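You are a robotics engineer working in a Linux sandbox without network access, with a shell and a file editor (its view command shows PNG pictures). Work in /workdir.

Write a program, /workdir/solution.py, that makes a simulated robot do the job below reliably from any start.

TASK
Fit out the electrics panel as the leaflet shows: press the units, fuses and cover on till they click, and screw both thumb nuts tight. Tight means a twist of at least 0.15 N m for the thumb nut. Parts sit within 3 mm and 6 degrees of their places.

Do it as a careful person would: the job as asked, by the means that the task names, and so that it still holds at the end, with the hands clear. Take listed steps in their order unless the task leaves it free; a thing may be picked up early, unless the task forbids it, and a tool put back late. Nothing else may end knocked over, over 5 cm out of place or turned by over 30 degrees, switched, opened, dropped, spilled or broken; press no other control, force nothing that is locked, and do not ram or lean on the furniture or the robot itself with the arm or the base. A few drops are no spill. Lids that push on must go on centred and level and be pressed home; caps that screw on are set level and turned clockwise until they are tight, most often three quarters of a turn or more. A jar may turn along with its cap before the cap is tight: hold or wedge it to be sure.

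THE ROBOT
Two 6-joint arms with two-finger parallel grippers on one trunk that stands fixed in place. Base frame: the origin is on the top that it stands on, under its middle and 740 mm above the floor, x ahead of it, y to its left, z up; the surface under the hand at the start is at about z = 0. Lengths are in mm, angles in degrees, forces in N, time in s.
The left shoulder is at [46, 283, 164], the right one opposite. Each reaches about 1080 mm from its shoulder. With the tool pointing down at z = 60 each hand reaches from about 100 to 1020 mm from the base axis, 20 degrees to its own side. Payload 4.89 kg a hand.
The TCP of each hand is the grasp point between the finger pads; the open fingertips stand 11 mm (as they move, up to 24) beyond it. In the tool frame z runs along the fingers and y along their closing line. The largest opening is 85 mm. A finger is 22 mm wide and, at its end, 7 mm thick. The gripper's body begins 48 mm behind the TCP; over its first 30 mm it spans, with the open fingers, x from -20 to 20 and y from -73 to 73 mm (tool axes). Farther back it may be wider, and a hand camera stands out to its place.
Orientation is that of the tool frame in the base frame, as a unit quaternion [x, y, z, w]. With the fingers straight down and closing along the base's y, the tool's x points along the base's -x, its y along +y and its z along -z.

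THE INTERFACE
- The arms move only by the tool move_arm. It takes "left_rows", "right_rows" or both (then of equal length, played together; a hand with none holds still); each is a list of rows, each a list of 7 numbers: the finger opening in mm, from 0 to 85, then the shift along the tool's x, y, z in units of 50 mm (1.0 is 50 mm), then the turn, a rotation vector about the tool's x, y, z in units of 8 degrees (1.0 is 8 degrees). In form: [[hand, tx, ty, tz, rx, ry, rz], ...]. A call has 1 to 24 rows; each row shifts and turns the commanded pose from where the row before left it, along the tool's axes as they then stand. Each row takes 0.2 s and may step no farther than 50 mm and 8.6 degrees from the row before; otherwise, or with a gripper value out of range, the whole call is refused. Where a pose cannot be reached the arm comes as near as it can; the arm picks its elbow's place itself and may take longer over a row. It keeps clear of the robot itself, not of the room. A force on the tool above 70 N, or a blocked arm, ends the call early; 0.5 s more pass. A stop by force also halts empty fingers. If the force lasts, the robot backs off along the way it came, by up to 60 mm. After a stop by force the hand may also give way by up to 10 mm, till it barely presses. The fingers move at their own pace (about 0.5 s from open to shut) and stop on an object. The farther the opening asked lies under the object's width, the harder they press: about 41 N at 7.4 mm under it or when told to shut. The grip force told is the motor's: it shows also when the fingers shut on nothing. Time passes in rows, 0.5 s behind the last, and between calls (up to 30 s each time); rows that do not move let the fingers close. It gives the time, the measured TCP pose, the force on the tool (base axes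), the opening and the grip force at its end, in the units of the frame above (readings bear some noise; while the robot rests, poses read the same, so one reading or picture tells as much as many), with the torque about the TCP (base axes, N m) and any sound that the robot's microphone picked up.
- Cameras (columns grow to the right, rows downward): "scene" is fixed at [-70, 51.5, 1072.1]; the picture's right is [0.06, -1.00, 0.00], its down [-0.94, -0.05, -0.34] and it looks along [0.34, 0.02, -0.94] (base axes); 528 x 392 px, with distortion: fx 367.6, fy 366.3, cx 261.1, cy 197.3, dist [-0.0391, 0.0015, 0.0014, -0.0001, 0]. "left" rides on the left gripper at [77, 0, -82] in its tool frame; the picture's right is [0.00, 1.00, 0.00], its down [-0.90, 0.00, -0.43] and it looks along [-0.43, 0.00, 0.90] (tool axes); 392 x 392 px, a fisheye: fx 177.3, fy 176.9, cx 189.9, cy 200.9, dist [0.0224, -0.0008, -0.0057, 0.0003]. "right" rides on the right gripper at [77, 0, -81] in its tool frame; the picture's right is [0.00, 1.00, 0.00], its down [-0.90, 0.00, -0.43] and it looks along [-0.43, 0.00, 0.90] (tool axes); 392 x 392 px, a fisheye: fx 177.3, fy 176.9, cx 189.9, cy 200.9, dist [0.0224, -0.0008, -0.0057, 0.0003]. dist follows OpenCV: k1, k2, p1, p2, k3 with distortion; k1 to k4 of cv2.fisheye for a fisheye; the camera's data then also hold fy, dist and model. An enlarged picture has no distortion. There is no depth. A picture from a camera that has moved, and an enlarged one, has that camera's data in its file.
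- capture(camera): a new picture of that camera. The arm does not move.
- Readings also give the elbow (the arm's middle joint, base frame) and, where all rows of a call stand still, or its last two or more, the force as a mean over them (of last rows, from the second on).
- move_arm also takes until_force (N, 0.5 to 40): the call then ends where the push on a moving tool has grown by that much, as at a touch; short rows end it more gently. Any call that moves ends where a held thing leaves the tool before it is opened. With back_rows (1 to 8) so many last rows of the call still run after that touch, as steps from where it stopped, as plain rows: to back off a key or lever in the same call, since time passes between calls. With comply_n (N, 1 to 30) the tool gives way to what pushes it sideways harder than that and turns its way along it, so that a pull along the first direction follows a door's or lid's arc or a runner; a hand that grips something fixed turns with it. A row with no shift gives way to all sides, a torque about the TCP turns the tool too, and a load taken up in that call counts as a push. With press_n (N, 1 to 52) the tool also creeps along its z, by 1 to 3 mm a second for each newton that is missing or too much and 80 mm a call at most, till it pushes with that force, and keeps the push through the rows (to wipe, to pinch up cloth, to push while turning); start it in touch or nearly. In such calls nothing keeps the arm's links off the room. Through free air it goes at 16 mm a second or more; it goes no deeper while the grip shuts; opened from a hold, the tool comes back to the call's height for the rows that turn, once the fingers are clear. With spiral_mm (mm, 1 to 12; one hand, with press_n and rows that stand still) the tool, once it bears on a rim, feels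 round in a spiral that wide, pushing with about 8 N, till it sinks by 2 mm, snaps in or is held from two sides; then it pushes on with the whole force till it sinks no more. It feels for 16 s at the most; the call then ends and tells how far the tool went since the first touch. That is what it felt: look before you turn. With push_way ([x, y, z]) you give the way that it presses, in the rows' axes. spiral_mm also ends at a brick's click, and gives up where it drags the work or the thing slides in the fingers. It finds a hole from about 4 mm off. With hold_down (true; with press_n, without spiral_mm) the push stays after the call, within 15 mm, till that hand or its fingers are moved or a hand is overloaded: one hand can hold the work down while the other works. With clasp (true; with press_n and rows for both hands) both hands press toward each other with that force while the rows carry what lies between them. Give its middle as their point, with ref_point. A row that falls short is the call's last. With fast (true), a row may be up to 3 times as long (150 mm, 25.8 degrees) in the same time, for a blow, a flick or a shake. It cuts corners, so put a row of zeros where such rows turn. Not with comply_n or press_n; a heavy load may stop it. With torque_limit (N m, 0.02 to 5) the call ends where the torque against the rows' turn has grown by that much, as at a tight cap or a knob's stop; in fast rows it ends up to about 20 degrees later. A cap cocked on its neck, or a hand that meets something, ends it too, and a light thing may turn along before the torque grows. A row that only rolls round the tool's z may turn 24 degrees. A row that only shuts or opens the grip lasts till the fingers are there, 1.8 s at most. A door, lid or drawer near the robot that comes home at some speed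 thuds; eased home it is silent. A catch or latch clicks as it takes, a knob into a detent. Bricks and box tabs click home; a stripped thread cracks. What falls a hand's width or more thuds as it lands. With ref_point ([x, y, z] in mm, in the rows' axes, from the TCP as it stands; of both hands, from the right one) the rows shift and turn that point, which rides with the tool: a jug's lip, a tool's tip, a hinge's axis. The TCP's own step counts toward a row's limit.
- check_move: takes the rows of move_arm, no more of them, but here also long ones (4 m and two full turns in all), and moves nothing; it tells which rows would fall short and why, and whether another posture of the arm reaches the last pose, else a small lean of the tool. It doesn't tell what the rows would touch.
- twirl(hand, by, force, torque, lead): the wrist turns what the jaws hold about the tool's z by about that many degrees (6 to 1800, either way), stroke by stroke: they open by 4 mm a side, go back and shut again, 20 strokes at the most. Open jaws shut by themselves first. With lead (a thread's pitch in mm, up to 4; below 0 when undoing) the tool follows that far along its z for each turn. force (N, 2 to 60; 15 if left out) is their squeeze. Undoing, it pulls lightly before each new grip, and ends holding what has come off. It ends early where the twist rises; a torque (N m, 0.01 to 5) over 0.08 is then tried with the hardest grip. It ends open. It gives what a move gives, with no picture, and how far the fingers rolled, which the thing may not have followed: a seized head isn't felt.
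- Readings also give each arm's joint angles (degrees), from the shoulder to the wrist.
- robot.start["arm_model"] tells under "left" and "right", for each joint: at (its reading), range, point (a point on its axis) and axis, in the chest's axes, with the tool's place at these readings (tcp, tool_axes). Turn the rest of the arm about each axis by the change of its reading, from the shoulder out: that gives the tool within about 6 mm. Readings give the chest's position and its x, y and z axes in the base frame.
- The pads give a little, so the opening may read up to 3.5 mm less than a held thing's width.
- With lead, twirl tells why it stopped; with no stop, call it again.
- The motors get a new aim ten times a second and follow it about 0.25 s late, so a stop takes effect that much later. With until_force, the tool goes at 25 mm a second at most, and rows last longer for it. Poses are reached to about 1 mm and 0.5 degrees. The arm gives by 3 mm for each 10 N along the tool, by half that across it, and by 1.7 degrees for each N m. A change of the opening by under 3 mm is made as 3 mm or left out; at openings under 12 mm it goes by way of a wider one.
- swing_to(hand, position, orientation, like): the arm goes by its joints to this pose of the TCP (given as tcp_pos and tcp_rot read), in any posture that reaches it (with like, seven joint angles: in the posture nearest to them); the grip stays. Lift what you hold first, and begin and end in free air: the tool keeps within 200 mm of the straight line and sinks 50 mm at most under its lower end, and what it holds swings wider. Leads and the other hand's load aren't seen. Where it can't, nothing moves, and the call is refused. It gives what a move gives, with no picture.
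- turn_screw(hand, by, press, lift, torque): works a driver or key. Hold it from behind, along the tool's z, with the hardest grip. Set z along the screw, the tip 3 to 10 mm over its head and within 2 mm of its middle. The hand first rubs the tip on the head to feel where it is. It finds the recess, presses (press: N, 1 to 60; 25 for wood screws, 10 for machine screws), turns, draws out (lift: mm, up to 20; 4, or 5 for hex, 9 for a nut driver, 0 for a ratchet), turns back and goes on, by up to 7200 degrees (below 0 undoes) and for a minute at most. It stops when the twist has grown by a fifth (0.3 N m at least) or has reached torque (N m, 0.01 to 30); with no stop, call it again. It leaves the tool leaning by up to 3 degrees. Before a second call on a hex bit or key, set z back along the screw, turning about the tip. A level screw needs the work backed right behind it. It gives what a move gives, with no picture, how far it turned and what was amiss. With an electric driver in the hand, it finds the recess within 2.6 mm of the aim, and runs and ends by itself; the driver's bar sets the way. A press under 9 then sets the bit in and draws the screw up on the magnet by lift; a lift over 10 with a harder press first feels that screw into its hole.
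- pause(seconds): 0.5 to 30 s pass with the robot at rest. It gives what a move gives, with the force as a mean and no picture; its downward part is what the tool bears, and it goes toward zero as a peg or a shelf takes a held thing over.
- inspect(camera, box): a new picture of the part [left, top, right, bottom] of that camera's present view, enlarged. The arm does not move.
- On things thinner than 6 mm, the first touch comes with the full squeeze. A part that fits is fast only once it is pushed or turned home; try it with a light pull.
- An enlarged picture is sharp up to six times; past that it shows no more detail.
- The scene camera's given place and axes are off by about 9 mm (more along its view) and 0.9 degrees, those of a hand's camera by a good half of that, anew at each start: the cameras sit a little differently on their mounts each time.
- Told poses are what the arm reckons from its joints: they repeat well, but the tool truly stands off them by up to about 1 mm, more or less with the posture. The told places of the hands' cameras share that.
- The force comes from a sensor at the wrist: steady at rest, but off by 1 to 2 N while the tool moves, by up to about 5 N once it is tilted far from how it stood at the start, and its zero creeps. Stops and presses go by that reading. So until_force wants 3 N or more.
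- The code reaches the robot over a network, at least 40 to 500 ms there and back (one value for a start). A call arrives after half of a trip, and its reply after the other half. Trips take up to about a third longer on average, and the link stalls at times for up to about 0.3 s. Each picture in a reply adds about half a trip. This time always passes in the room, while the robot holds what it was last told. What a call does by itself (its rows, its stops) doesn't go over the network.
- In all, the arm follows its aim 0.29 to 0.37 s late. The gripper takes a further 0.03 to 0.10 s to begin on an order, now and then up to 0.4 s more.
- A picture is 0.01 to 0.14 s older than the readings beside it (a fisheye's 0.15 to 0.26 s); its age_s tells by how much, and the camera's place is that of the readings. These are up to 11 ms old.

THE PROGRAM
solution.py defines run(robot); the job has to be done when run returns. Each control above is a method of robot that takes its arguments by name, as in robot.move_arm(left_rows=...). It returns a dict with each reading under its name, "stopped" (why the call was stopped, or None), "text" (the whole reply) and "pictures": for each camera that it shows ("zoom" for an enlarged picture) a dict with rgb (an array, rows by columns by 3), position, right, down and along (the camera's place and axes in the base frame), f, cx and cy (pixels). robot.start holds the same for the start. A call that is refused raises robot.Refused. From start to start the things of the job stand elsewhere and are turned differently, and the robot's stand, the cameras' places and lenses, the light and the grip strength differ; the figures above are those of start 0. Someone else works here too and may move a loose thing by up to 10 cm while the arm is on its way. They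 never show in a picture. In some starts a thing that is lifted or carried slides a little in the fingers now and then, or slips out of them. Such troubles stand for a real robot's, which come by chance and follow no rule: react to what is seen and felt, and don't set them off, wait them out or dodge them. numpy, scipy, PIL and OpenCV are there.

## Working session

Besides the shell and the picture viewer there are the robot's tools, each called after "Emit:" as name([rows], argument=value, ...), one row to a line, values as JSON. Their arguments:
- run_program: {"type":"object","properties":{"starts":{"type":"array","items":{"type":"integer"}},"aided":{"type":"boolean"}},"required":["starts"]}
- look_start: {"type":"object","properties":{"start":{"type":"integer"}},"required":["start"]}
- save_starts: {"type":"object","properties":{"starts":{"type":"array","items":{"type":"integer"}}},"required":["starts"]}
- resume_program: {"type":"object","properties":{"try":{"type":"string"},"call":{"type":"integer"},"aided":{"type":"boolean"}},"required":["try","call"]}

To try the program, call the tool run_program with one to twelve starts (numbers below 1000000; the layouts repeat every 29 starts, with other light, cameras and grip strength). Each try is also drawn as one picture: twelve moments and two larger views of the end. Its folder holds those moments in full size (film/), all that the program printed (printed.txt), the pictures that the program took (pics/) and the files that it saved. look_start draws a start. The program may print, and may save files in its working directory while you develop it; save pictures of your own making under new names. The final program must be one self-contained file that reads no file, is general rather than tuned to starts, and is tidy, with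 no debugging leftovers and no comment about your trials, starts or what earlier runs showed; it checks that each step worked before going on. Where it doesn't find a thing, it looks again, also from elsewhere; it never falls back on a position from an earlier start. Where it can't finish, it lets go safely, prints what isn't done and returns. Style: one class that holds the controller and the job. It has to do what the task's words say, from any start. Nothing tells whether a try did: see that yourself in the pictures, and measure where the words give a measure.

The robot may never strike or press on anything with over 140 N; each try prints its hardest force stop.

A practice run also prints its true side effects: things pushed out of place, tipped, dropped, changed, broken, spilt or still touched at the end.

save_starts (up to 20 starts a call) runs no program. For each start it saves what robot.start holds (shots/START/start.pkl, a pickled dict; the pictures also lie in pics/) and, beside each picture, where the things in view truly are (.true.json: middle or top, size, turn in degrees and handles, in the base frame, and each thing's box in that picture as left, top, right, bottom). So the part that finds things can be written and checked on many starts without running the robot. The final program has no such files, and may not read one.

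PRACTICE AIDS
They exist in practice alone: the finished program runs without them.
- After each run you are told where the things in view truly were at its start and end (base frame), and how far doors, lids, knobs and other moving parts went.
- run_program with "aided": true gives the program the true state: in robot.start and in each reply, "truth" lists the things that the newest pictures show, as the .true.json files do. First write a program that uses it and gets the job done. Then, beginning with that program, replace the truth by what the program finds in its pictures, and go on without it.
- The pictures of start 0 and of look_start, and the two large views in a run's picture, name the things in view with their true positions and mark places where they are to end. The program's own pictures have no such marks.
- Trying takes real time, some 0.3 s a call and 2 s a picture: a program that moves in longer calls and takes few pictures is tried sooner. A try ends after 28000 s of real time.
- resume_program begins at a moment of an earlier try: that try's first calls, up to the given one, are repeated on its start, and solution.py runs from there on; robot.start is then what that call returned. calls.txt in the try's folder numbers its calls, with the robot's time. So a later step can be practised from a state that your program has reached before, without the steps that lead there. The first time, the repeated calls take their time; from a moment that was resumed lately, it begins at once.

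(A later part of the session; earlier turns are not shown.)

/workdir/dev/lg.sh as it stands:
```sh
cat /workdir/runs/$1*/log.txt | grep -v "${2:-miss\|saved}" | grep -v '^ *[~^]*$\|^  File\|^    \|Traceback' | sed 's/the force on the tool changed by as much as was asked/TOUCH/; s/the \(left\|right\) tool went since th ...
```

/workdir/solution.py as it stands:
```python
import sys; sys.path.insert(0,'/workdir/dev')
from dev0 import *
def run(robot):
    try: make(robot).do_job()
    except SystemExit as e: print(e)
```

Emit:
run_program(starts=[49,51,52,53,55,56,57], aided=true)

```text
start 49: the program ran to its end; ended at 2037 s after 961 calls; force stops 0; side effects: none; picture: runs/053_start49/film.png
truly, at the start (base frame, mm): bike battery middle [423.0, 237.0, 58.0], turned 56.0 degrees; battery clamp bar middle [348.0, 217.0, 26.0], turned -90.0 degrees; thumb nut middle [253.0, 138.0, 19.0], turned -43.0 degrees; thumb nut middle [219.0, -27.0, 19.0], turned -100.0 degrees; red blade fuse middle [128.0, 263.0, 3.0], turned 133.0 degrees; blue blade fuse middle [178.0, -45.0, 3.0], turned -71.0 degrees; yellow blade fuse middle [157.0, 298.0, 3.0], turned 95.0 degrees; green blade fuse middle [212.0, 97.0, 15.0], turned 162.0 degrees; fuse cover middle [124.0, -209.0, 13.0], turned 35.0 degrees; ignition unit middle [468.0, -316.0, 24.0], turned 75.0 degrees; finned regulator middle [394.0, -327.0, 25.0], turned -73.0 degrees; starter relay middle [388.0, -256.0, 26.0], turned 31.0 degrees; flasher can middle [342.0, -475.0, 15.0], turned -54.0 degrees; electrics leaflet middle [628.0, -74.0, 133.0], turned -89.0 degrees; electrics panel middle [363.0, -45.0, 76.0], turned -90.0 degrees; electrics board middle [343.0, -45.0, 11.0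], turned -90.0 degrees
truly, at the end (base frame, mm): bike battery middle [412.0, 11.0, 77.0], turned -90.0 degrees; battery clamp bar middle [412.0, 10.0, 121.0], turned -90.0 degrees; thumb nut middle [413.0, -61.0, 132.0], turned 9.0 degrees; thumb nut middle [413.0, 81.0, 132.0], turned -44.0 degrees; red blade fuse middle [315.0, 63.0, 49.0], turned 90.0 degrees; blue blade fuse middle [315.0, 39.0, 49.0], turned -90.0 degrees; yellow blade fuse middle [315.0, 15.0, 49.0], turned -90.0 degrees; green blade fuse middle [315.0, -9.0, 49.0], turned -90.0 degrees; fuse cover middle [315.0, 27.0, 51.0], turned -89.0 degrees; ignition unit middle [421.0, -130.0, 61.0], turned -90.0 degrees; finned regulator middle [367.0, -130.0, 57.0], turned -90.0 degrees; starter relay middle [311.0, -85.0, 54.0], turned 91.0 degrees; flasher can middle [311.0, -150.0, 57.0], turned -90.0 degrees; blue work shirt middle [323.0, 489.0, 45.0], its own corners (two of the hem, then the upper outer ends) [[306.0, 584.0, 8.0], [344.0, 482.0, 6.0], [182.0, 553.0, 16.0], [380.0, 568.0, 5.0]], the middle of its top edge [300.0, 374.0, 7.0], 12% lying open; orange washing basket middle [307.0, 481.0, 43.0], turned -84.0 degrees
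ignition unit: the left hand was stopped: stopped in row 24 (left hand): the held thing left the tool; the commanded pose is now the measured one
flasher: the right hand was stopped: stopped in row 3 (right hand): the held thing left the tool; the commanded pose is now the measured one
clamp bar: the left hand was stopped: stopped in row 2 (left hand): the held thing left the tool; the commanded pose is now the measured one
The panel is fitted out.

start 51: the program ran to its end; ended at 1796 s after 789 calls; force stops 0; side effects: none; picture: runs/053_start51/film.png
truly, at the start (base frame, mm): bike battery middle [428.0, 175.0, 58.0], turned -122.0 degrees; battery clamp bar middle [348.0, 217.0, 26.0], turned -90.0 degrees; thumb nut middle [207.0, 71.0, 19.0], turned 121.0 degrees; thumb nut middle [253.0, 224.0, 19.0], turned -44.0 degrees; red blade fuse middle [197.0, -67.0, 15.0], turned -127.0 degrees; blue blade fuse middle [106.0, 221.0, 3.0], turned 152.0 degrees; yellow blade fuse middle [155.0, 265.0, 3.0], turned 64.0 degrees; green blade fuse middle [205.0, -22.0, 15.0], turned -8.0 degrees; fuse cover middle [200.0, -238.0, 25.0], turned -177.0 degrees; ignition unit middle [450.0, -320.0, 24.0], turned -175.0 degrees; finned regulator middle [422.0, -434.0, 20.0], turned 140.0 degrees; starter relay middle [369.0, -225.0, 26.0], turned 41.0 degrees; flasher can middle [480.0, -455.0, 15.0], turned -76.0 degrees; electrics leaflet middle [616.0, -26.0, 133.0], turned -89.0 degrees; electrics panel middle [363.0, -45.0, 76.0], turned -90.0 degrees; blue work shirt middle [340.0, 460.0, 44.0], its own corners (two of the hem, then the upper outer ends) [[346.0, 551.0, 6.0], [358.0, 448.0, 6.0], [222.0, 547.0, 17.0], [418.0, 526.0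, 5.0]], the middle of its top edge [302.0, 345.0, 8.0], 12% lying open
truly, at the end (base frame, mm): bike battery middle [412.0, 9.0, 77.0], turned -90.0 degrees; battery clamp bar middle [413.0, 10.0, 121.0], turned -90.0 degrees; thumb nut middle [413.0, 81.0, 132.0], turned 126.0 degrees; thumb nut middle [413.0, -61.0, 132.0], turned 159.0 degrees; fuse cover middle [315.0, 27.0, 51.0], turned 90.0 degrees; ignition unit middle [421.0, -130.0, 61.0], turned -90.0 degrees; finned regulator middle [367.0, -130.0, 57.0], turned 90.0 degrees; starter relay middle [311.0, -85.0, 54.0], turned -1.0 degrees; flasher can middle [311.0, -150.0, 57.0], turned 91.0 degrees; blue work shirt middle [340.0, 460.0, 44.0], its own corners (two of the hem, then the upper outer ends) [[346.0, 551.0, 6.0], [358.0, 448.0, 6.0], [222.0, 547.0, 17.0], [418.0, 526.0, 5.0]], the middle of its top edge [302.0, 345.0, 8.0], 12% lying open; orange washing basket middle [348.0, 441.0, 43.0], turned -90.0 degrees
The panel is fitted out.

start 52: the program ran to its end; ended at 1970 s after 952 calls; force stops 0; side effects: none; picture: runs/053_start52/film.png
truly, at the start (base frame, mm): bike battery middle [456.0, 150.0, 58.0], turned -163.0 degrees; battery clamp bar middle [348.0, 117.0, 26.0], turned -90.0 degrees; thumb nut middle [155.0, 243.0, 7.0], turned 10.0 degrees; thumb nut middle [158.0, 100.0, 7.0], turned -37.0 degrees; red blade fuse middle [200.0, -80.0, 15.0], turned -121.0 degrees; blue blade fuse middle [170.0, 151.0, 3.0], turned -179.0 degrees; yellow blade fuse middle [206.0, -159.0, 15.0], turned -38.0 degrees; green blade fuse middle [107.0, -54.0, 3.0], turned -159.0 degrees; fuse cover middle [226.0, -354.0, 25.0], turned 3.0 degrees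; ignition unit middle [485.0, -369.0, 24.0], turned 69.0 degrees; finned regulator middle [338.0, -525.0, 22.0], turned -34.0 degrees; starter relay middle [377.0, -339.0, 26.0], turned 18.0 degrees; flasher can middle [349.0, -431.0, 28.0], turned 90.0 degrees; electrics leaflet middle [634.0, -137.0, 133.0], turned -89.0 degrees; electrics panel middle [363.0, -145.0, 76.0], turned -90.0 degrees; electrics board middle [343.0, -145.0, 11.0], turned -90.0 degrees
truly, at the end (base frame, mm): bike battery middle [413.0, -89.0, 77.0], turned -90.0 degrees; battery clamp bar middle [413.0, -89.0, 121.0], turned -90.0 degrees; thumb nut middle [413.0, -161.0, 132.0], turned -55.0 degrees; thumb nut middle [413.0, -19.0, 132.0], turned -46.0 degrees; red blade fuse middle [315.0, -37.0, 49.0], turned -90.0 degrees; blue blade fuse middle [315.0, -61.0, 49.0], turned -90.0 degrees; yellow blade fuse middle [315.0, -85.0, 49.0], turned 90.0 degrees; fuse cover middle [315.0, -73.0, 51.0], turned 90.0 degrees; ignition unit middle [421.0, -230.0, 61.0], turned 90.0 degrees; finned regulator middle [367.0, -230.0, 57.0], turned -90.0 degrees; starter relay middle [311.0, -185.0, 54.0], turned -180.0 degrees; flasher can middle [311.0, -250.0, 57.0], turned 90.0 degrees; blue work shirt middle [436.0, 386.0, 48.0], its own corners (two of the hem, then the upper outer ends) [[426.0, 480.0, 8.0], [455.0, 376.0, 6.0], [304.0, 463.0, 16.0], [495.0, 456.0, 5.0]], the middle of its top edge [405.0, 274.0, 8.0], 12% lying open; orange washing basket middle [413.0, 377.0, 43.0], turned -89.0 degrees
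flasher: it was not made out from close by
flasher: the left hand was stopped: stopped in row 1 (left hand): the held thing left the tool; the commanded pose is now the measured one
clamp bar: the left hand was stopped: stopped in row 14 (left hand): the held thing left the tool; the commanded pose is now the measured one
The panel is fitted out.

start 53: the program ran to its end; ended at 2092 s after 887 calls; force stops 0; side effects: none; picture: runs/053_start53/film.png
truly, at the start (base frame, mm): bike battery middle [474.0, 262.0, 58.0], turned -162.0 degrees; battery clamp bar middle [348.0, 217.0, 26.0], turned -90.0 degrees; thumb nut middle [199.0, -10.0, 19.0], turned -46.0 degrees; thumb nut middle [172.0, 320.0, 7.0], turned 31.0 degrees; red blade fuse middle [137.0, -28.0, 3.0], turned 69.0 degrees; blue blade fuse middle [173.0, 230.0, 10.0], turned 169.0 degrees; yellow blade fuse middle [176.0, -92.0, 3.0], turned 2.0 degrees; green blade fuse middle [192.0, 282.0, 15.0], turned -170.0 degrees; fuse cover middle [233.0, -310.0, 25.0], turned -90.0 degrees; ignition unit middle [359.0, -320.0, 24.0], turned -14.0 degrees; finned regulator middle [483.0, -368.0, 25.0], turned 79.0 degrees; starter relay middle [312.0, -230.0, 26.0], turned 47.0 degrees; flasher can middle [325.0, -396.0, 27.0], turned 150.0 degrees; electrics leaflet middle [630.0, -46.0, 133.0], turned -89.0 degrees; electrics panel middle [363.0, -45.0, 76.0], turned -90.0 degrees; electrics board middle [343.0, -45.0, 11.0], turned -90.0 degrees
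truly, at the end (base frame, mm): bike battery middle [413.0, 10.0, 77.0], turned -89.0 degrees; battery clamp bar middle [413.0, 10.0, 121.0], turned -90.0 degrees; thumb nut middle [413.0, 81.0, 132.0], turned -144.0 degrees; thumb nut middle [413.0, -61.0, 132.0], turned 138.0 degrees; red blade fuse middle [315.0, 63.0, 49.0], turned 90.0 degrees; blue blade fuse middle [315.0, 39.0, 49.0], turned 90.0 degrees; yellow blade fuse middle [315.0, 15.0, 49.0], turned -90.0 degrees; green blade fuse middle [315.0, -9.0, 49.0], turned 90.0 degrees; fuse cover middle [315.0, 27.0, 51.0], turned 90.0 degrees; ignition unit middle [421.0, -130.0, 61.0], turned 90.0 degrees; finned regulator middle [367.0, -130.0, 57.0], turned 90.0 degrees; starter relay middle [311.0, -85.0, 54.0], turned 90.0 degrees; flasher can middle [311.0, -150.0, 57.0], turned -90.0 degrees; blue work shirt middle [393.0, 500.0, 48.0], its own corners (two of the hem, then the upper outer ends) [[382.0, 594.0, 8.0], [413.0, 490.0, 6.0], [260.0, 575.0, 16.0], [451.0, 571.0, 5.0]], the middle of its top edge [364.0, 387.0, 8.0], 12% lying open; orange washing basket middle [371.0, 491.0, 43.0], turned -88.0 degrees
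The panel is fitted out.

start 55: the program ran to its end; ended at 1991 s after 797 calls; force stops 0; side effects: none; picture: runs/053_start55/film.png
truly, at the start (base frame, mm): bike battery middle [518.0, 300.0, 55.0], turned -40.0 degrees; battery clamp bar middle [348.0, 267.0, 26.0], turned -90.0 degrees; thumb nut middle [168.0, 101.0, 7.0], turned 112.0 degrees; thumb nut middle [143.0, 288.0, 7.0], turned -158.0 degrees; red blade fuse middle [160.0, 3.0, 3.0], turned -57.0 degrees; blue blade fuse middle [169.0, 204.0, 3.0], turned -89.0 degrees; yellow blade fuse middle [228.0, 28.0, 15.0], turned -64.0 degrees; green blade fuse middle [175.0, -14.0, 3.0], turned 4.0 degrees; fuse cover middle [125.0, -161.0, 13.0], turned 134.0 degrees; ignition unit middle [491.0, -281.0, 24.0], turned -150.0 degrees; finned regulator middle [409.0, -323.0, 34.0], turned 16.0 degrees; starter relay middle [374.0, -249.0, 26.0], turned 54.0 degrees; flasher can middle [527.0, -324.0, 15.0], turned 9.0 degrees; electrics leaflet middle [621.0, -19.0, 133.0], turned -92.0 degrees; electrics panel middle [363.0, 5.0, 76.0], turned -90.0 degrees; electrics board middle [343.0, 5.0, 11.0], turned -90.0 degrees
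truly, at the end (base frame, mm): bike battery middle [413.0, 59.0, 77.0], turned -90.0 degrees; battery clamp bar middle [413.0, 60.0, 121.0], turned -90.0 degrees; thumb nut middle [413.0, 131.0, 132.0], turned 65.0 degrees; thumb nut middle [413.0, -11.0, 132.0], turned -6.0 degrees; red blade fuse middle [315.0, 113.0, 49.0], turned -90.0 degrees; blue blade fuse middle [315.0, 89.0, 49.0], turned -90.0 degrees; yellow blade fuse middle [314.0, 65.0, 49.0], turned -90.0 degrees; green blade fuse middle [315.0, 41.0, 49.0], turned 90.0 degrees; fuse cover middle [315.0, 77.0, 51.0], turned -90.0 degrees; ignition unit middle [421.0, -80.0, 61.0], turned -90.0 degrees; finned regulator middle [367.0, -80.0, 57.0], turned 90.0 degrees; starter relay middle [311.0, -35.0, 54.0], turned 90.0 degrees; flasher can middle [311.0, -100.0, 57.0], turned 90.0 degrees; blue work shirt middle [360.0, 547.0, 48.0], its own corners (two of the hem, then the upper outer ends) [[347.0, 641.0, 8.0], [380.0, 538.0, 6.0], [226.0, 620.0, 16.0], [417.0, 620.0, 5.0]], the middle of its top edge [333.0, 434.0, 8.0], 12% lying open; orange washing basket middle [338.0, 538.0, 43.0], turned -87.0 degrees
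The panel is fitted out.

start 56: the program ran to its end; ended at 1870 s after 937 calls; force stops 0; side effects: none; picture: runs/053_start56/film.png
truly, at the start (base frame, mm): bike battery middle [490.0, 267.0, 58.0], turned 48.0 degrees; battery clamp bar middle [348.0, 217.0, 26.0], turned -90.0 degrees; thumb nut middle [192.0, 80.0, 19.0], turned -116.0 degrees; thumb nut middle [137.0, 269.0, 7.0], turned -167.0 degrees; red blade fuse middle [178.0, -1.0, 3.0], turned 65.0 degrees; blue blade fuse middle [109.0, -15.0, 3.0], turned 164.0 degrees; yellow blade fuse middle [176.0, 118.0, 3.0], turned -91.0 degrees; green blade fuse middle [225.0, 316.0, 15.0], turned 94.0 degrees; fuse cover middle [154.0, -206.0, 19.0], turned -115.0 degrees; ignition unit middle [513.0, -316.0, 20.0], turned 90.0 degrees; finned regulator middle [438.0, -365.0, 35.0], turned -90.0 degrees; starter relay middle [343.0, -229.0, 26.0], turned -26.0 degrees; flasher can middle [337.0, -546.0, 15.0], turned -108.0 degrees; blue work shirt middle [491.0, 477.0, 48.0], its own corners (two of the hem, then the upper outer ends) [[489.0, 572.0, 8.0], [509.0, 465.0, 6.0], [366.0, 566.0, 16.0], [555.0, 542.0, 5.0]], the middle of its top edge [450.0, 369.0, 8.0], 12% lying open; electrics leaflet middle [624.0, -49.0, 133.0], turned -91.0 degrees; orange washing basket middle [468.0, 471.0, 43.0], turned -94.0 degrees
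truly, at the end (base frame, mm): bike battery middle [413.0, 9.0, 77.0], turned -90.0 degrees; battery clamp bar middle [413.0, 9.0, 121.0], turned 90.0 degrees; thumb nut middle [413.0, 81.0, 132.0], turned -133.0 degrees; thumb nut middle [413.0, -61.0, 132.0], turned -36.0 degrees; fuse cover middle [315.0, 27.0, 51.0], turned -90.0 degrees; ignition unit middle [421.0, -130.0, 61.0], turned 90.0 degrees; finned regulator middle [367.0, -130.0, 57.0], turned -90.0 degrees; starter relay middle [311.0, -85.0, 54.0], turned -90.0 degrees; flasher can middle [311.0, -150.0, 57.0], turned -90.0 degrees; blue work shirt middle [491.0, 477.0, 48.0], its own corners (two of the hem, then the upper outer ends) [[489.0, 572.0, 8.0], [509.0, 465.0, 6.0], [366.0, 566.0, 16.0], [555.0, 542.0, 5.0]], the middle of its top edge [450.0, 369.0, 8.0], 12% lying open; orange washing basket middle [468.0, 471.0, 43.0], turned -94.0 degrees
thumb nut: it was not made out from close by
thumb nut: it was not made out from close by
thumb nut: it was not made out from close by
The panel is fitted out.

start 57: the program ran to its end; ended at 1965 s after 879 calls; force stops 0; side effects: none; picture: runs/053_start57/film.png
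truly, at the start (base frame, mm): bike battery middle [456.0, 343.0, 58.0], turned 105.0 degrees; battery clamp bar middle [348.0, 317.0, 26.0], turned -90.0 degrees; thumb nut middle [276.0, 243.0, 19.0], turned 93.0 degrees; thumb nut middle [172.0, 258.0, 7.0], turned -164.0 degrees; red blade fuse middle [246.0, 40.0, 15.0], turned 66.0 degrees; blue blade fuse middle [225.0, 185.0, 15.0], turned -123.0 degrees; yellow blade fuse middle [248.0, 405.0, 15.0], turned -45.0 degrees; green blade fuse middle [161.0, 104.0, 3.0], turned -86.0 degrees; fuse cover middle [191.0, -102.0, 25.0], turned 31.0 degrees; ignition unit middle [498.0, -188.0, 24.0], turned 178.0 degrees; finned regulator middle [405.0, -293.0, 25.0], turned -20.0 degrees; starter relay middle [379.0, -177.0, 26.0], turned -82.0 degrees; flasher can middle [623.0, -226.0, 15.0], turned 7.0 degrees; electrics leaflet middle [615.0, 65.0, 133.0], turned -90.0 degrees; blue work shirt middle [333.0, 579.0, 44.0], its own corners (two of the hem, then the upper outer ends) [[342.0, 678.0, 7.0], [349.0, 567.0, 6.0], [213.0, 673.0, 22.0], [414.0, 639.0, 5.0]], the middle of its top edge [285.0, 470.0, 8.0], 13% lying open; orange washing basket middle [326.0, 570.0, 43.0], turned -103.0 degrees
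truly, at the end (base frame, mm): bike battery middle [413.0, 110.0, 77.0], turned -90.0 degrees; battery clamp bar middle [413.0, 110.0, 121.0], turned -90.0 degrees; thumb nut middle [413.0, 181.0, 132.0], turned -166.0 degrees; thumb nut middle [413.0, 39.0, 132.0], turned -101.0 degrees; red blade fuse middle [315.0, 163.0, 49.0], turned -90.0 degrees; blue blade fuse middle [315.0, 139.0, 49.0], turned -90.0 degrees; yellow blade fuse middle [315.0, 115.0, 49.0], turned -89.0 degrees; green blade fuse middle [315.0, 91.0, 49.0], turned 90.0 degrees; fuse cover middle [315.0, 127.0, 51.0], turned -90.0 degrees; ignition unit middle [421.0, -30.0, 61.0], turned -90.0 degrees; finned regulator middle [367.0, -30.0, 57.0], turned -89.0 degrees; starter relay middle [311.0, 15.0, 54.0], turned 0.0 degrees; flasher can middle [311.0, -50.0, 57.0], turned -90.0 degrees; blue work shirt middle [333.0, 579.0, 44.0], its own corners (two of the hem, then the upper outer ends) [[342.0, 678.0, 7.0], [349.0, 567.0, 6.0], [213.0, 673.0, 22.0], [414.0, 639.0, 5.0]], the middle of its top edge [285.0, 470.0, 8.0], 13% lying open; orange washing basket middle [326.0, 570.0, 43.0], turned -103.0 degrees
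The panel is fitted out.
```

```bash
cd /workdir/dev; for r in 052_start7 053_start56; do echo == $r; sh lg.sh $r | grep "spot\|exam thumb\|TROUBLE\|compared" | cut -c1-150; done; for r in 053_start51 053_start56; do sh lg.sh $r "miss\|saved" 300| awk '/-----/{n=$0} /pressed/{print n, ($0 ~ /snap|click/ ? "click":"-")}' | cut -d' ' -f4- | tr '\n' ';'; echo; done
```

```text
== 052_start7
[269 441s] TROUBLE RuntimeError('the left hand was stopped: stopped in row 7 (left hand): the held thing left the tool; the commanded pose is now the 
[284 461s] compared 8 cmp32
[284 461s] spot relay 0.73 [228.2 -84. 34.2] err 15
[800 1339s] exam thumb nut right q0.96 [159. 273. 8.] err [1. 0.9 1.3] tilt 0.1/0 v106
[839 1484s] exam thumb nut right q0.82 [179. 368. 12.] err [0.6 0.3 0.7] tilt 47.8/48 v112
[861 1553s] exam thumb nut NONE
[861 1553s] TROUBLE RuntimeError('it was not made out from close by') | advance examine 
[867 1567s] spot thumb nut NONE
[895 1599s] spot thumb nut 0.77 [178.1 353.8 8.9] err 5
[902 1611s] exam thumb nut right q0.89 [175. 353. 12.] err [0.6 0.3 1.2] tilt 89.9/90 v113
[922 1673s] exam thumb nut NONE
[922 1673s] TROUBLE RuntimeError('it was not made out from close by') | advance examine 
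[929 1689s] spot thumb nut 1.24 [165.1 330.3 7.8] err 4
[938 1708s] exam thumb nut right q0.88 [165. 335. 4.] err [0.4 0.6 -2.9] tilt 0.5/180 v114
[970 1785s] exam thumb nut left q0.95 [452. 269. 16.] err [-0. 1.3 -2.9] tilt 0.5/180 v117
[1035 2109s] TROUBLE RuntimeError('the nut did not get tight') | tighten 
== 053_start56
[65 76s] spot regulator 0.43 [438. -365.9 48.7] err 14
[65 76s] spot thumb nut 0.77 [538.9 323.9 8.8] err 406
[498 852s] exam thumb nut left q0.96 [192. 80. 19.] err [-0.5 -0.1 0.2] tilt 0.8/0 v58
[716 1207s] exam thumb nut left q0.33 [537. 313. 6.] err [399.5 44. -0.8] tilt 10.8/0 v87
[790 1319s] exam thumb nut left q0.99 [192. 80. 19.] err [-0.5 -0.3 -0. ] tilt 0.2/0 v100
[831 1473s] exam thumb nut NONE
[831 1473s] TROUBLE RuntimeError('it was not made out from close by') | advance examine 
[837 1483s] spot thumb nut 0.5 [357.1 331.6 14.2] err 229
[843 1494s] exam thumb nut left q0.09 [348. 334. 5.] err [210.9 64.7 -1.7] tilt 116.3/0 v106
[843 1494s] TROUBLE RuntimeError('it was not made out from close by') | advance examine 
[849 1503s] spot thumb nut 0.66 [201.3 330.3 11.8] err 89
[860 1529s] exam thumb nut NONE
[860 1529s] TROUBLE RuntimeError('it was not made out from close by') | advance examine 
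[866 1537s] spot thumb nut 1.17 [138.5 268.6 7. ] err 2
[872 1546s] exam thumb nut right q1.01 [138. 269. 8.] err [0.8 -0.3 1.3] tilt 0.2/0 v107
ignition unit click;regulator click;flasher click;relay click;red fuse click;blue fuse click;yellow fuse click;green fuse click;cover click;battery -;thumb nut -;thumb nut -;
ignition unit click;regulator click;flasher click;relay -;relay click;red fuse click;blue fuse click;yellow fuse click;green fuse click;cover click;thumb nut -;thumb nut -;
```

```bash
cd /workdir/dev; cat build.py; python -c "import black" 2>&1 | tail -1; python -c "import yapf" 2>&1 | tail -1; python -c "import pyflakes" 2>&1 | tail -1; python -V; python build.py; for n in 100 120 130 140; do awk -v n=$n 'length>n' /workdir/solution.py | wc -l; done; wc /workdir/solution.py; cat src/a_geom.py
```

```text
import glob,re,sys,ast
src=''.join(open(f).read() for f in sorted(glob.glob('/workdir/dev/src/*.py')))
out=''.join(l for l in src.splitlines(True) if not re.match(r'\s*self\.(say|note|note_panel|note_plug|note_spot|note_exam|tell|save|keep|trouble)\(',l))
ast.parse(out)
open(sys.argv[1] if len(sys.argv)>1 else '/workdir/solution.py','w').write(out)
print(len(out.splitlines()),'lines; longest',max(map(len,out.splitlines())))
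ModuleNotFoundError: No module named 'black'
ModuleNotFoundError: No module named 'yapf'
ModuleNotFoundError: No module named 'pyflakes'
Python 3.13.15
2225 lines; longest 174
338
97
36
9
  2225  16074 127889 /workdir/solution.py
import functools
import itertools
from types import SimpleNamespace as Record

import cv2
import numpy as np
from scipy.optimize import least_squares
from scipy.sparse.csgraph import dijkstra
from scipy.spatial.transform import Rotation
from scipy.special import softmax

# ----------------------------------------------------------------------------
# Poses. Lengths are in mm, angles in degrees, poses are 4 x 4 matrices.
# ----------------------------------------------------------------------------

X, Y, Z = np.eye(3)


def unit(v):
    v = np.asarray(v, float)
    return v / np.maximum(np.linalg.norm(v, axis=-1, keepdims=True), 1e-9)


def pose(position=(0, 0, 0), rotation=np.eye(3)):
    T = np.eye(4)
    T[:3, :3], T[:3, 3] = rotation, position
    return T


def turn(vector):
    """The rotation matrix of a rotation vector."""
    return Rotation.from_rotvec(np.radians(vector)).as_matrix()


def turn_of(R):
    """The rotation vector of a rotation matrix."""
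    return np.degrees(Rotation.from_matrix(R[..., :3, :3]).as_rotvec())


def angle_between(a, b):
    return np.degrees(np.arccos(np.clip(np.sum(unit(a) * unit(b), -1), -1, 1)))


def frame(position, z, x):
    """The pose with this z axis whose x axis is nearest to the given one."""
    z = unit(z)
    y = unit(np.cross(z, x))
    return pose(position, np.column_stack([np.cross(y, z), y, z]))


def inverse(T):
    return pose(-T[:3, :3].T @ T[:3, 3], T[:3, :3].T)


def apply(T, points):
    return np.asarray(points, float) @ T[:3, :3].T + T[:3, 3]


def moved(T, shift):
    """T shifted along the axes that it is given in."""
    return pose(T[:3, 3] + shift, T[:3, :3])


def nudged(T, step):
    """T shifted by step[:3] and turned about its own origin by step[3:]."""
    return pose(T[:3, 3] + step[:3], turn(step[3:]) @ T[:3, :3])


def difference(A, B):
    """The step that takes B to A."""
    return np.r_[A[:3, 3] - B[:3, 3], turn_of(A[:3, :3] @ B[:3, :3].T)]


def between(A, B, share):
    return nudged(A, difference(B, A) * share)


def backed(T, distance):
    """The tool's pose that far back along its fingers."""
    return moved(T, -distance * T[:3, 2])


def pointing_down(position, yaw=0.0):
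    return pose(position, turn(Z * yaw) @ np.diag([-1.0, 1.0, -1.0]))


# ----------------------------------------------------------------------------
# Shapes. Everything is made of convex solids and of flat marks on them.
# ----------------------------------------------------------------------------


COLOURS = ("dark", "light", "blue", "red", "orange", "yellow", "green", "mat", "wood")
DIRECTIONS = np.array([[np.sqrt(1 - z * z) * np.cos(2.4 * i), np.sqrt(1 - z * z) * np.sin(2.4 * i), z]
                       for i, z in enumerate(np.linspace(-0.99, 0.99, 100))])


def outline(sides):
    if sides == 4:
        return np.array([[1.0, 1], [-1, 1], [-1, -1], [1, -1]])
    angles = np.arange(sides) * 2 * np.pi / sides
    return np.column_stack([np.cos(angles), np.sin(angles)])


def solid(colour, rings, at=(0, 0), sides=4, rounding=0.0, chamfer=0.0):
    """A convex solid through level rings (z, size along x, size along y), bottom to top."""
    low, high = rings[0][0] + rounding, rings[-1][0] - rounding
    levels = [at + outline(sides) * (np.array(size) / 2 - rounding) for _, *size in rings]
    if chamfer:
        levels = [np.array([p[k] + chamfer * unit(p[(k + way) % sides] - p[k]) for k in range(sides) for way in (-1, 1)])
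                  for p in levels]
    corners = np.array([np.insert(level, 2, np.clip(ring[0], low, high), axis=1) for level, ring in zip(levels, rings)])
    walls = unit(np.cross(np.roll(corners, -1, 1)[:-1] - corners[:-1], corners[1:] - corners[:-1]))
    normals = np.vstack([walls.reshape(-1, 3), -Z, Z])
    offsets = (corners.reshape(-1, 3) @ normals.T).max(0) + rounding
    return Record(colour=colour, corners=corners, walls=walls, rounding=rounding, normals=normals, offsets=offsets)


def box(colour, size, z, at=(0, 0), rounding=0.0):
    return solid(colour, [(z[0], *size), (z[1], *size)], at, 4, rounding)


def drum(colour, diameter, z, at=(0, 0), rounding=0.0, sides=20):
    return solid(colour, [(z[0], diameter, diameter), (z[1], diameter, diameter)], at, sides, rounding)


def mark(size, z, at=(0, 0), sides=4, facing=1, colour=None):
    """A label or the rim of a hole on a level face."""
    return Record(corners=np.c_[at + outline(sides) * np.array(size) / 2, np.full(sides, z)],
                  normal=Z * facing, colour=colour)


def placed(solids, T):
    """The solids as they stand at T."""
    R = T[:3, :3]
    return [Record(colour=s.colour, corners=apply(T, s.corners), walls=s.walls @ R.T, rounding=s.rounding,
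                   normals=s.normals @ R.T, offsets=s.offsets + s.normals @ R.T @ T[:3, 3]) for s in solids]


def gaps(points, solids):
    """How far each point is at least from the nearest solid; below 0 inside one."""
    if not solids:
        return np.full(points.shape[:-1], np.inf)
    firsts = np.cumsum([0] + [len(s.offsets) for s in solids[:-1]])
    heights = points @ np.vstack([s.normals for s in solids]).T - np.concatenate([s.offsets for s in solids])
    return np.maximum.reduceat(heights, firsts, axis=-1).min(-1)


def separation(solids, poses, others):
    """For each pose of the solids: how far they are at least from the others."""
    def beyond(faces, T, bodies):
        planes = np.float32(np.vstack([s.normals for s in faces]) @ T[:, :3].transpose(2, 1, 0))
        planes[3] -= np.concatenate([s.offsets for s in faces])[:, None]
        rise = np.array([np.tensordot(np.float32(s.corners.reshape(-1, 3)), planes[:3], 1).min(0) - s.rounding for s in bodies])
        cuts = np.cumsum([len(s.offsets) for s in faces[:-1]], dtype=int)
        return np.array([some.max(1) for some in np.split(rise + planes[3], cuts, axis=1)])

    def edge_ways(s):
        return unit(np.vstack([np.diff(s.corners[-1, :s.corners.shape[1] // 2 + 1], axis=0), s.corners[1, 0] - s.corners[0, 0]]))

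    def across_edges(mine, T, theirs):
        R = T[:, :3, :3]
        axes = unit(np.cross((edge_ways(mine) @ R.swapaxes(1, 2))[:, :, None], edge_ways(theirs)) + 1e-5 * Z).reshape(len(T), -1, 3)
        a, b = axes @ (R @ mine.corners.reshape(-1, 3).T + T[:, :3, 3:]), axes @ theirs.corners.reshape(-1, 3).T
        return np.maximum(a.min(2) - b.max(2), b.min(2) - a.max(2)).max(1) - mine.rounding - theirs.rounding

    def least(T):
        apart = np.maximum(beyond(others, T, solids).swapaxes(0, 1), beyond(solids, np.linalg.inv(T), others))
        unsure = (apart < 5) & (apart.min((0, 1)) > -12)
        for i, k in np.argwhere(unsure.any(2)):
            some = unsure[i, k]
            apart[i, k, some] = np.maximum(apart[i, k, some], across_edges(solids[i], T[some], others[k]))
        return apart.min((0, 1))

    if not others or not len(poses):
        return np.full(len(poses), np.inf)
    return np.concatenate([least(T) for T in np.array_split(poses, len(poses) // 100 + 1)])


def heights(points, solids):
    """How high the level tops of the solids are under the points; the table's is 0."""
    result = np.zeros(points.shape[:-1])
    for s in solids:
        top = s.corners[..., 2].max() + s.rounding
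        if top > 4 and s.normals[:, 2].max() > 0.99:
            upright = np.abs(s.normals[:, 2]) < 0.5
            over = (points[..., :2] @ s.normals[upright, :2].T < s.offsets[upright] - 0.7).all(-1)
            result = np.maximum(result, over * top)
    return result


def hidden(points, eye, solids, margin=-0.3):
    """Which points the solids, grown by the margin, hide from the eye."""
    result = np.zeros(len(points), bool)
    rays = eye - points
    for s in solids:
        rate = rays @ s.normals.T
        rate = np.where(np.abs(rate) < 1e-9, 1e-9, rate)
        cross = (s.offsets + margin - 0.35 * s.rounding - points @ s.normals.T) / rate
        enter = np.where(rate < 0, cross, 0).max(1)
        result |= np.maximum(enter, 0) < np.where(rate > 0, cross, 1).min(1).clip(None, 1)
    return result


def edges_of(solids, marks, step):
    """Points along all edges, with the way of the edge and the normals of the faces that meet there."""
    lines = []
    for s in solids:
        rings, sides = s.corners.shape[:2]
        faces = np.concatenate([np.tile(s.normals[-2], (1, sides, 1)), s.walls, np.tile(s.normals[-1], (1, sides, 1))])
        for r, k in itertools.product(range(rings), range(sides)):
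            start = s.corners[r, k]
            lines.append((start, s.corners[r, (k + 1) % sides], faces[r, k], faces[r + 1, k], s.rounding))
            if r + 1 < rings:
                lines.append((start, s.corners[r + 1, k], s.walls[r, k - 1], s.walls[r, k], s.rounding))
    for m in marks:
        lines += [(a, b, m.normal, m.normal, 0.0) for a, b in zip(m.corners, np.roll(m.corners, -1, 0))]
    rows = []
    for a, b, n1, n2, rounding in lines:
        count = max(1, int(np.linalg.norm(b - a) / step + 0.37))
        rows += [(a + (b - a) * (i + 0.5) / count, (b - a) / count, n1, n2, rounding) for i in range(count)]
    points, pieces, n1, n2, rounding = (np.array(column) for column in zip(*rows))
    bend = np.sum(n1 * n2, 1)
    return Record(points=points, ways=unit(pieces), lengths=np.linalg.norm(pieces, axis=1), n1=n1, n2=n2, rounding=rounding,
                  flat=bend > 0.9999, smooth=(bend > 0.9) & (bend <= 0.9999))


def edge_trust(edges, rays):
    """How much each edge counts when seen along the rays (0 if it does not show), and whether it is an outline."""
    d1, d2 = np.sum(edges.n1 * rays, -1), np.sum(edges.n2 * rays, -1)
    rim = (d1 > 0) != (d2 > 0)
    crease = (~edges.smooth & (np.minimum(d1, d2) > 0.15)) * 0.5 / (1 + edges.rounding) ** 2
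    return np.where(edges.flat, d1 > 0.25, np.maximum(rim, crease)), rim


def sketch_of(solids, marks, step):
    """Edge points with the length that each stands for, seen from each of the DIRECTIONS."""
    e = edges_of(solids, marks, step)
    points = e.points + e.rounding[:, None] * unit(e.n1 + e.n2)
    lengths = np.array([edge_trust(e, way)[0] * ~hidden(points, 1000 * way, solids) * np.linalg.norm(np.cross(e.ways, way), axis=1)
                        for way in DIRECTIONS]) * e.lengths
    used = lengths.any(0)
    return Record(points=np.float32(points[used]), ways=np.float32(e.ways[used]), lengths=np.float32(lengths[:, used]),
                  usual=lengths.sum(1).mean())


def skin_of(solids, marks, step):
    """Patches all over the outside, with their areas and colours and the directions that each can be seen from."""
    rows = []
    for s in solids:
        ends = [np.broadcast_to(ring.mean(0), ring.shape) for ring in s.corners[[0, -1]]]
        rings, sides = np.array([ends[0], *s.corners, ends[1]]), s.corners.shape[1]
        faces = [np.tile(s.normals[-2], (sides, 1)), *s.walls, np.tile(s.normals[-1], (sides, 1))]
        for r, k in itertools.product(range(len(faces)), range(sides)):
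            a, b, c, d = rings[r, k - 1], rings[r, k], rings[r + 1, k - 1], rings[r + 1, k]
            up = int(np.linalg.norm(c + d - a - b) / 2 / step) + 1
            for share in (np.arange(up) + 0.5) / up:
                left, right = a + (c - a) * share, b + (d - b) * share
                across = int(np.linalg.norm(right - left) / step) + 1
                area = np.linalg.norm(np.cross(right - left, c + d - a - b)) / (2 * up * across)
                rows += [(left + (right - left) * (i + 0.5) / across + s.rounding * faces[r][k - 1], faces[r][k - 1],
                          area * (1 + s.rounding / 10), COLOURS.index(s.colour)) for i in range(across)]
    points, normals, areas, colours = (np.array(column) for column in zip(*rows))
    for m in marks:
        inside = np.all(np.abs(points - m.corners.mean(0)) < np.ptp(m.corners, axis=0) / 2 + 0.1 * Z, axis=1)
        colours[inside] = COLOURS.index(m.colour)
    outside = gaps(points + 0.2 * normals, solids) > 0.1
    points, normals, areas, colours = points[outside], normals[outside], areas[outside], colours[outside]
    seen = [~hidden(points + 0.2 * normals, 1000 * way, solids, 0.0) for way in DIRECTIONS]
    return Record(points=points.astype(np.float32), facing=(normals * areas[:, None]).astype(np.float32),
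                  colours=colours, seen=np.array(seen, np.float32))


def shape(solids, marks=(), step=2.5, patch=None, centred=False):
    """Solids and marks with their edges and, given a patch size, their skin. A centred one is lowered by half its height."""
    if centred:
        lowering = pose(-Z * max(s.corners[..., 2].max() + s.rounding for s in solids) / 2)
        solids = placed(solids, lowering)
        marks = [Record(**{**vars(m), "corners": apply(lowering, m.corners)}) for m in marks]
    edges = edges_of(solids, marks, step)
    hull = np.vstack([s.corners.reshape(-1, 3) + s.rounding * way for s in solids for way in (*np.eye(3), *-np.eye(3))])
    return Record(solids=list(solids), edges=edges, skin=patch and skin_of(solids, marks, patch),
                  sketch=patch and sketch_of(solids, marks, patch),
                  hull=np.unique(hull.round(2), axis=0), size=np.ptp(hull, axis=0))
```

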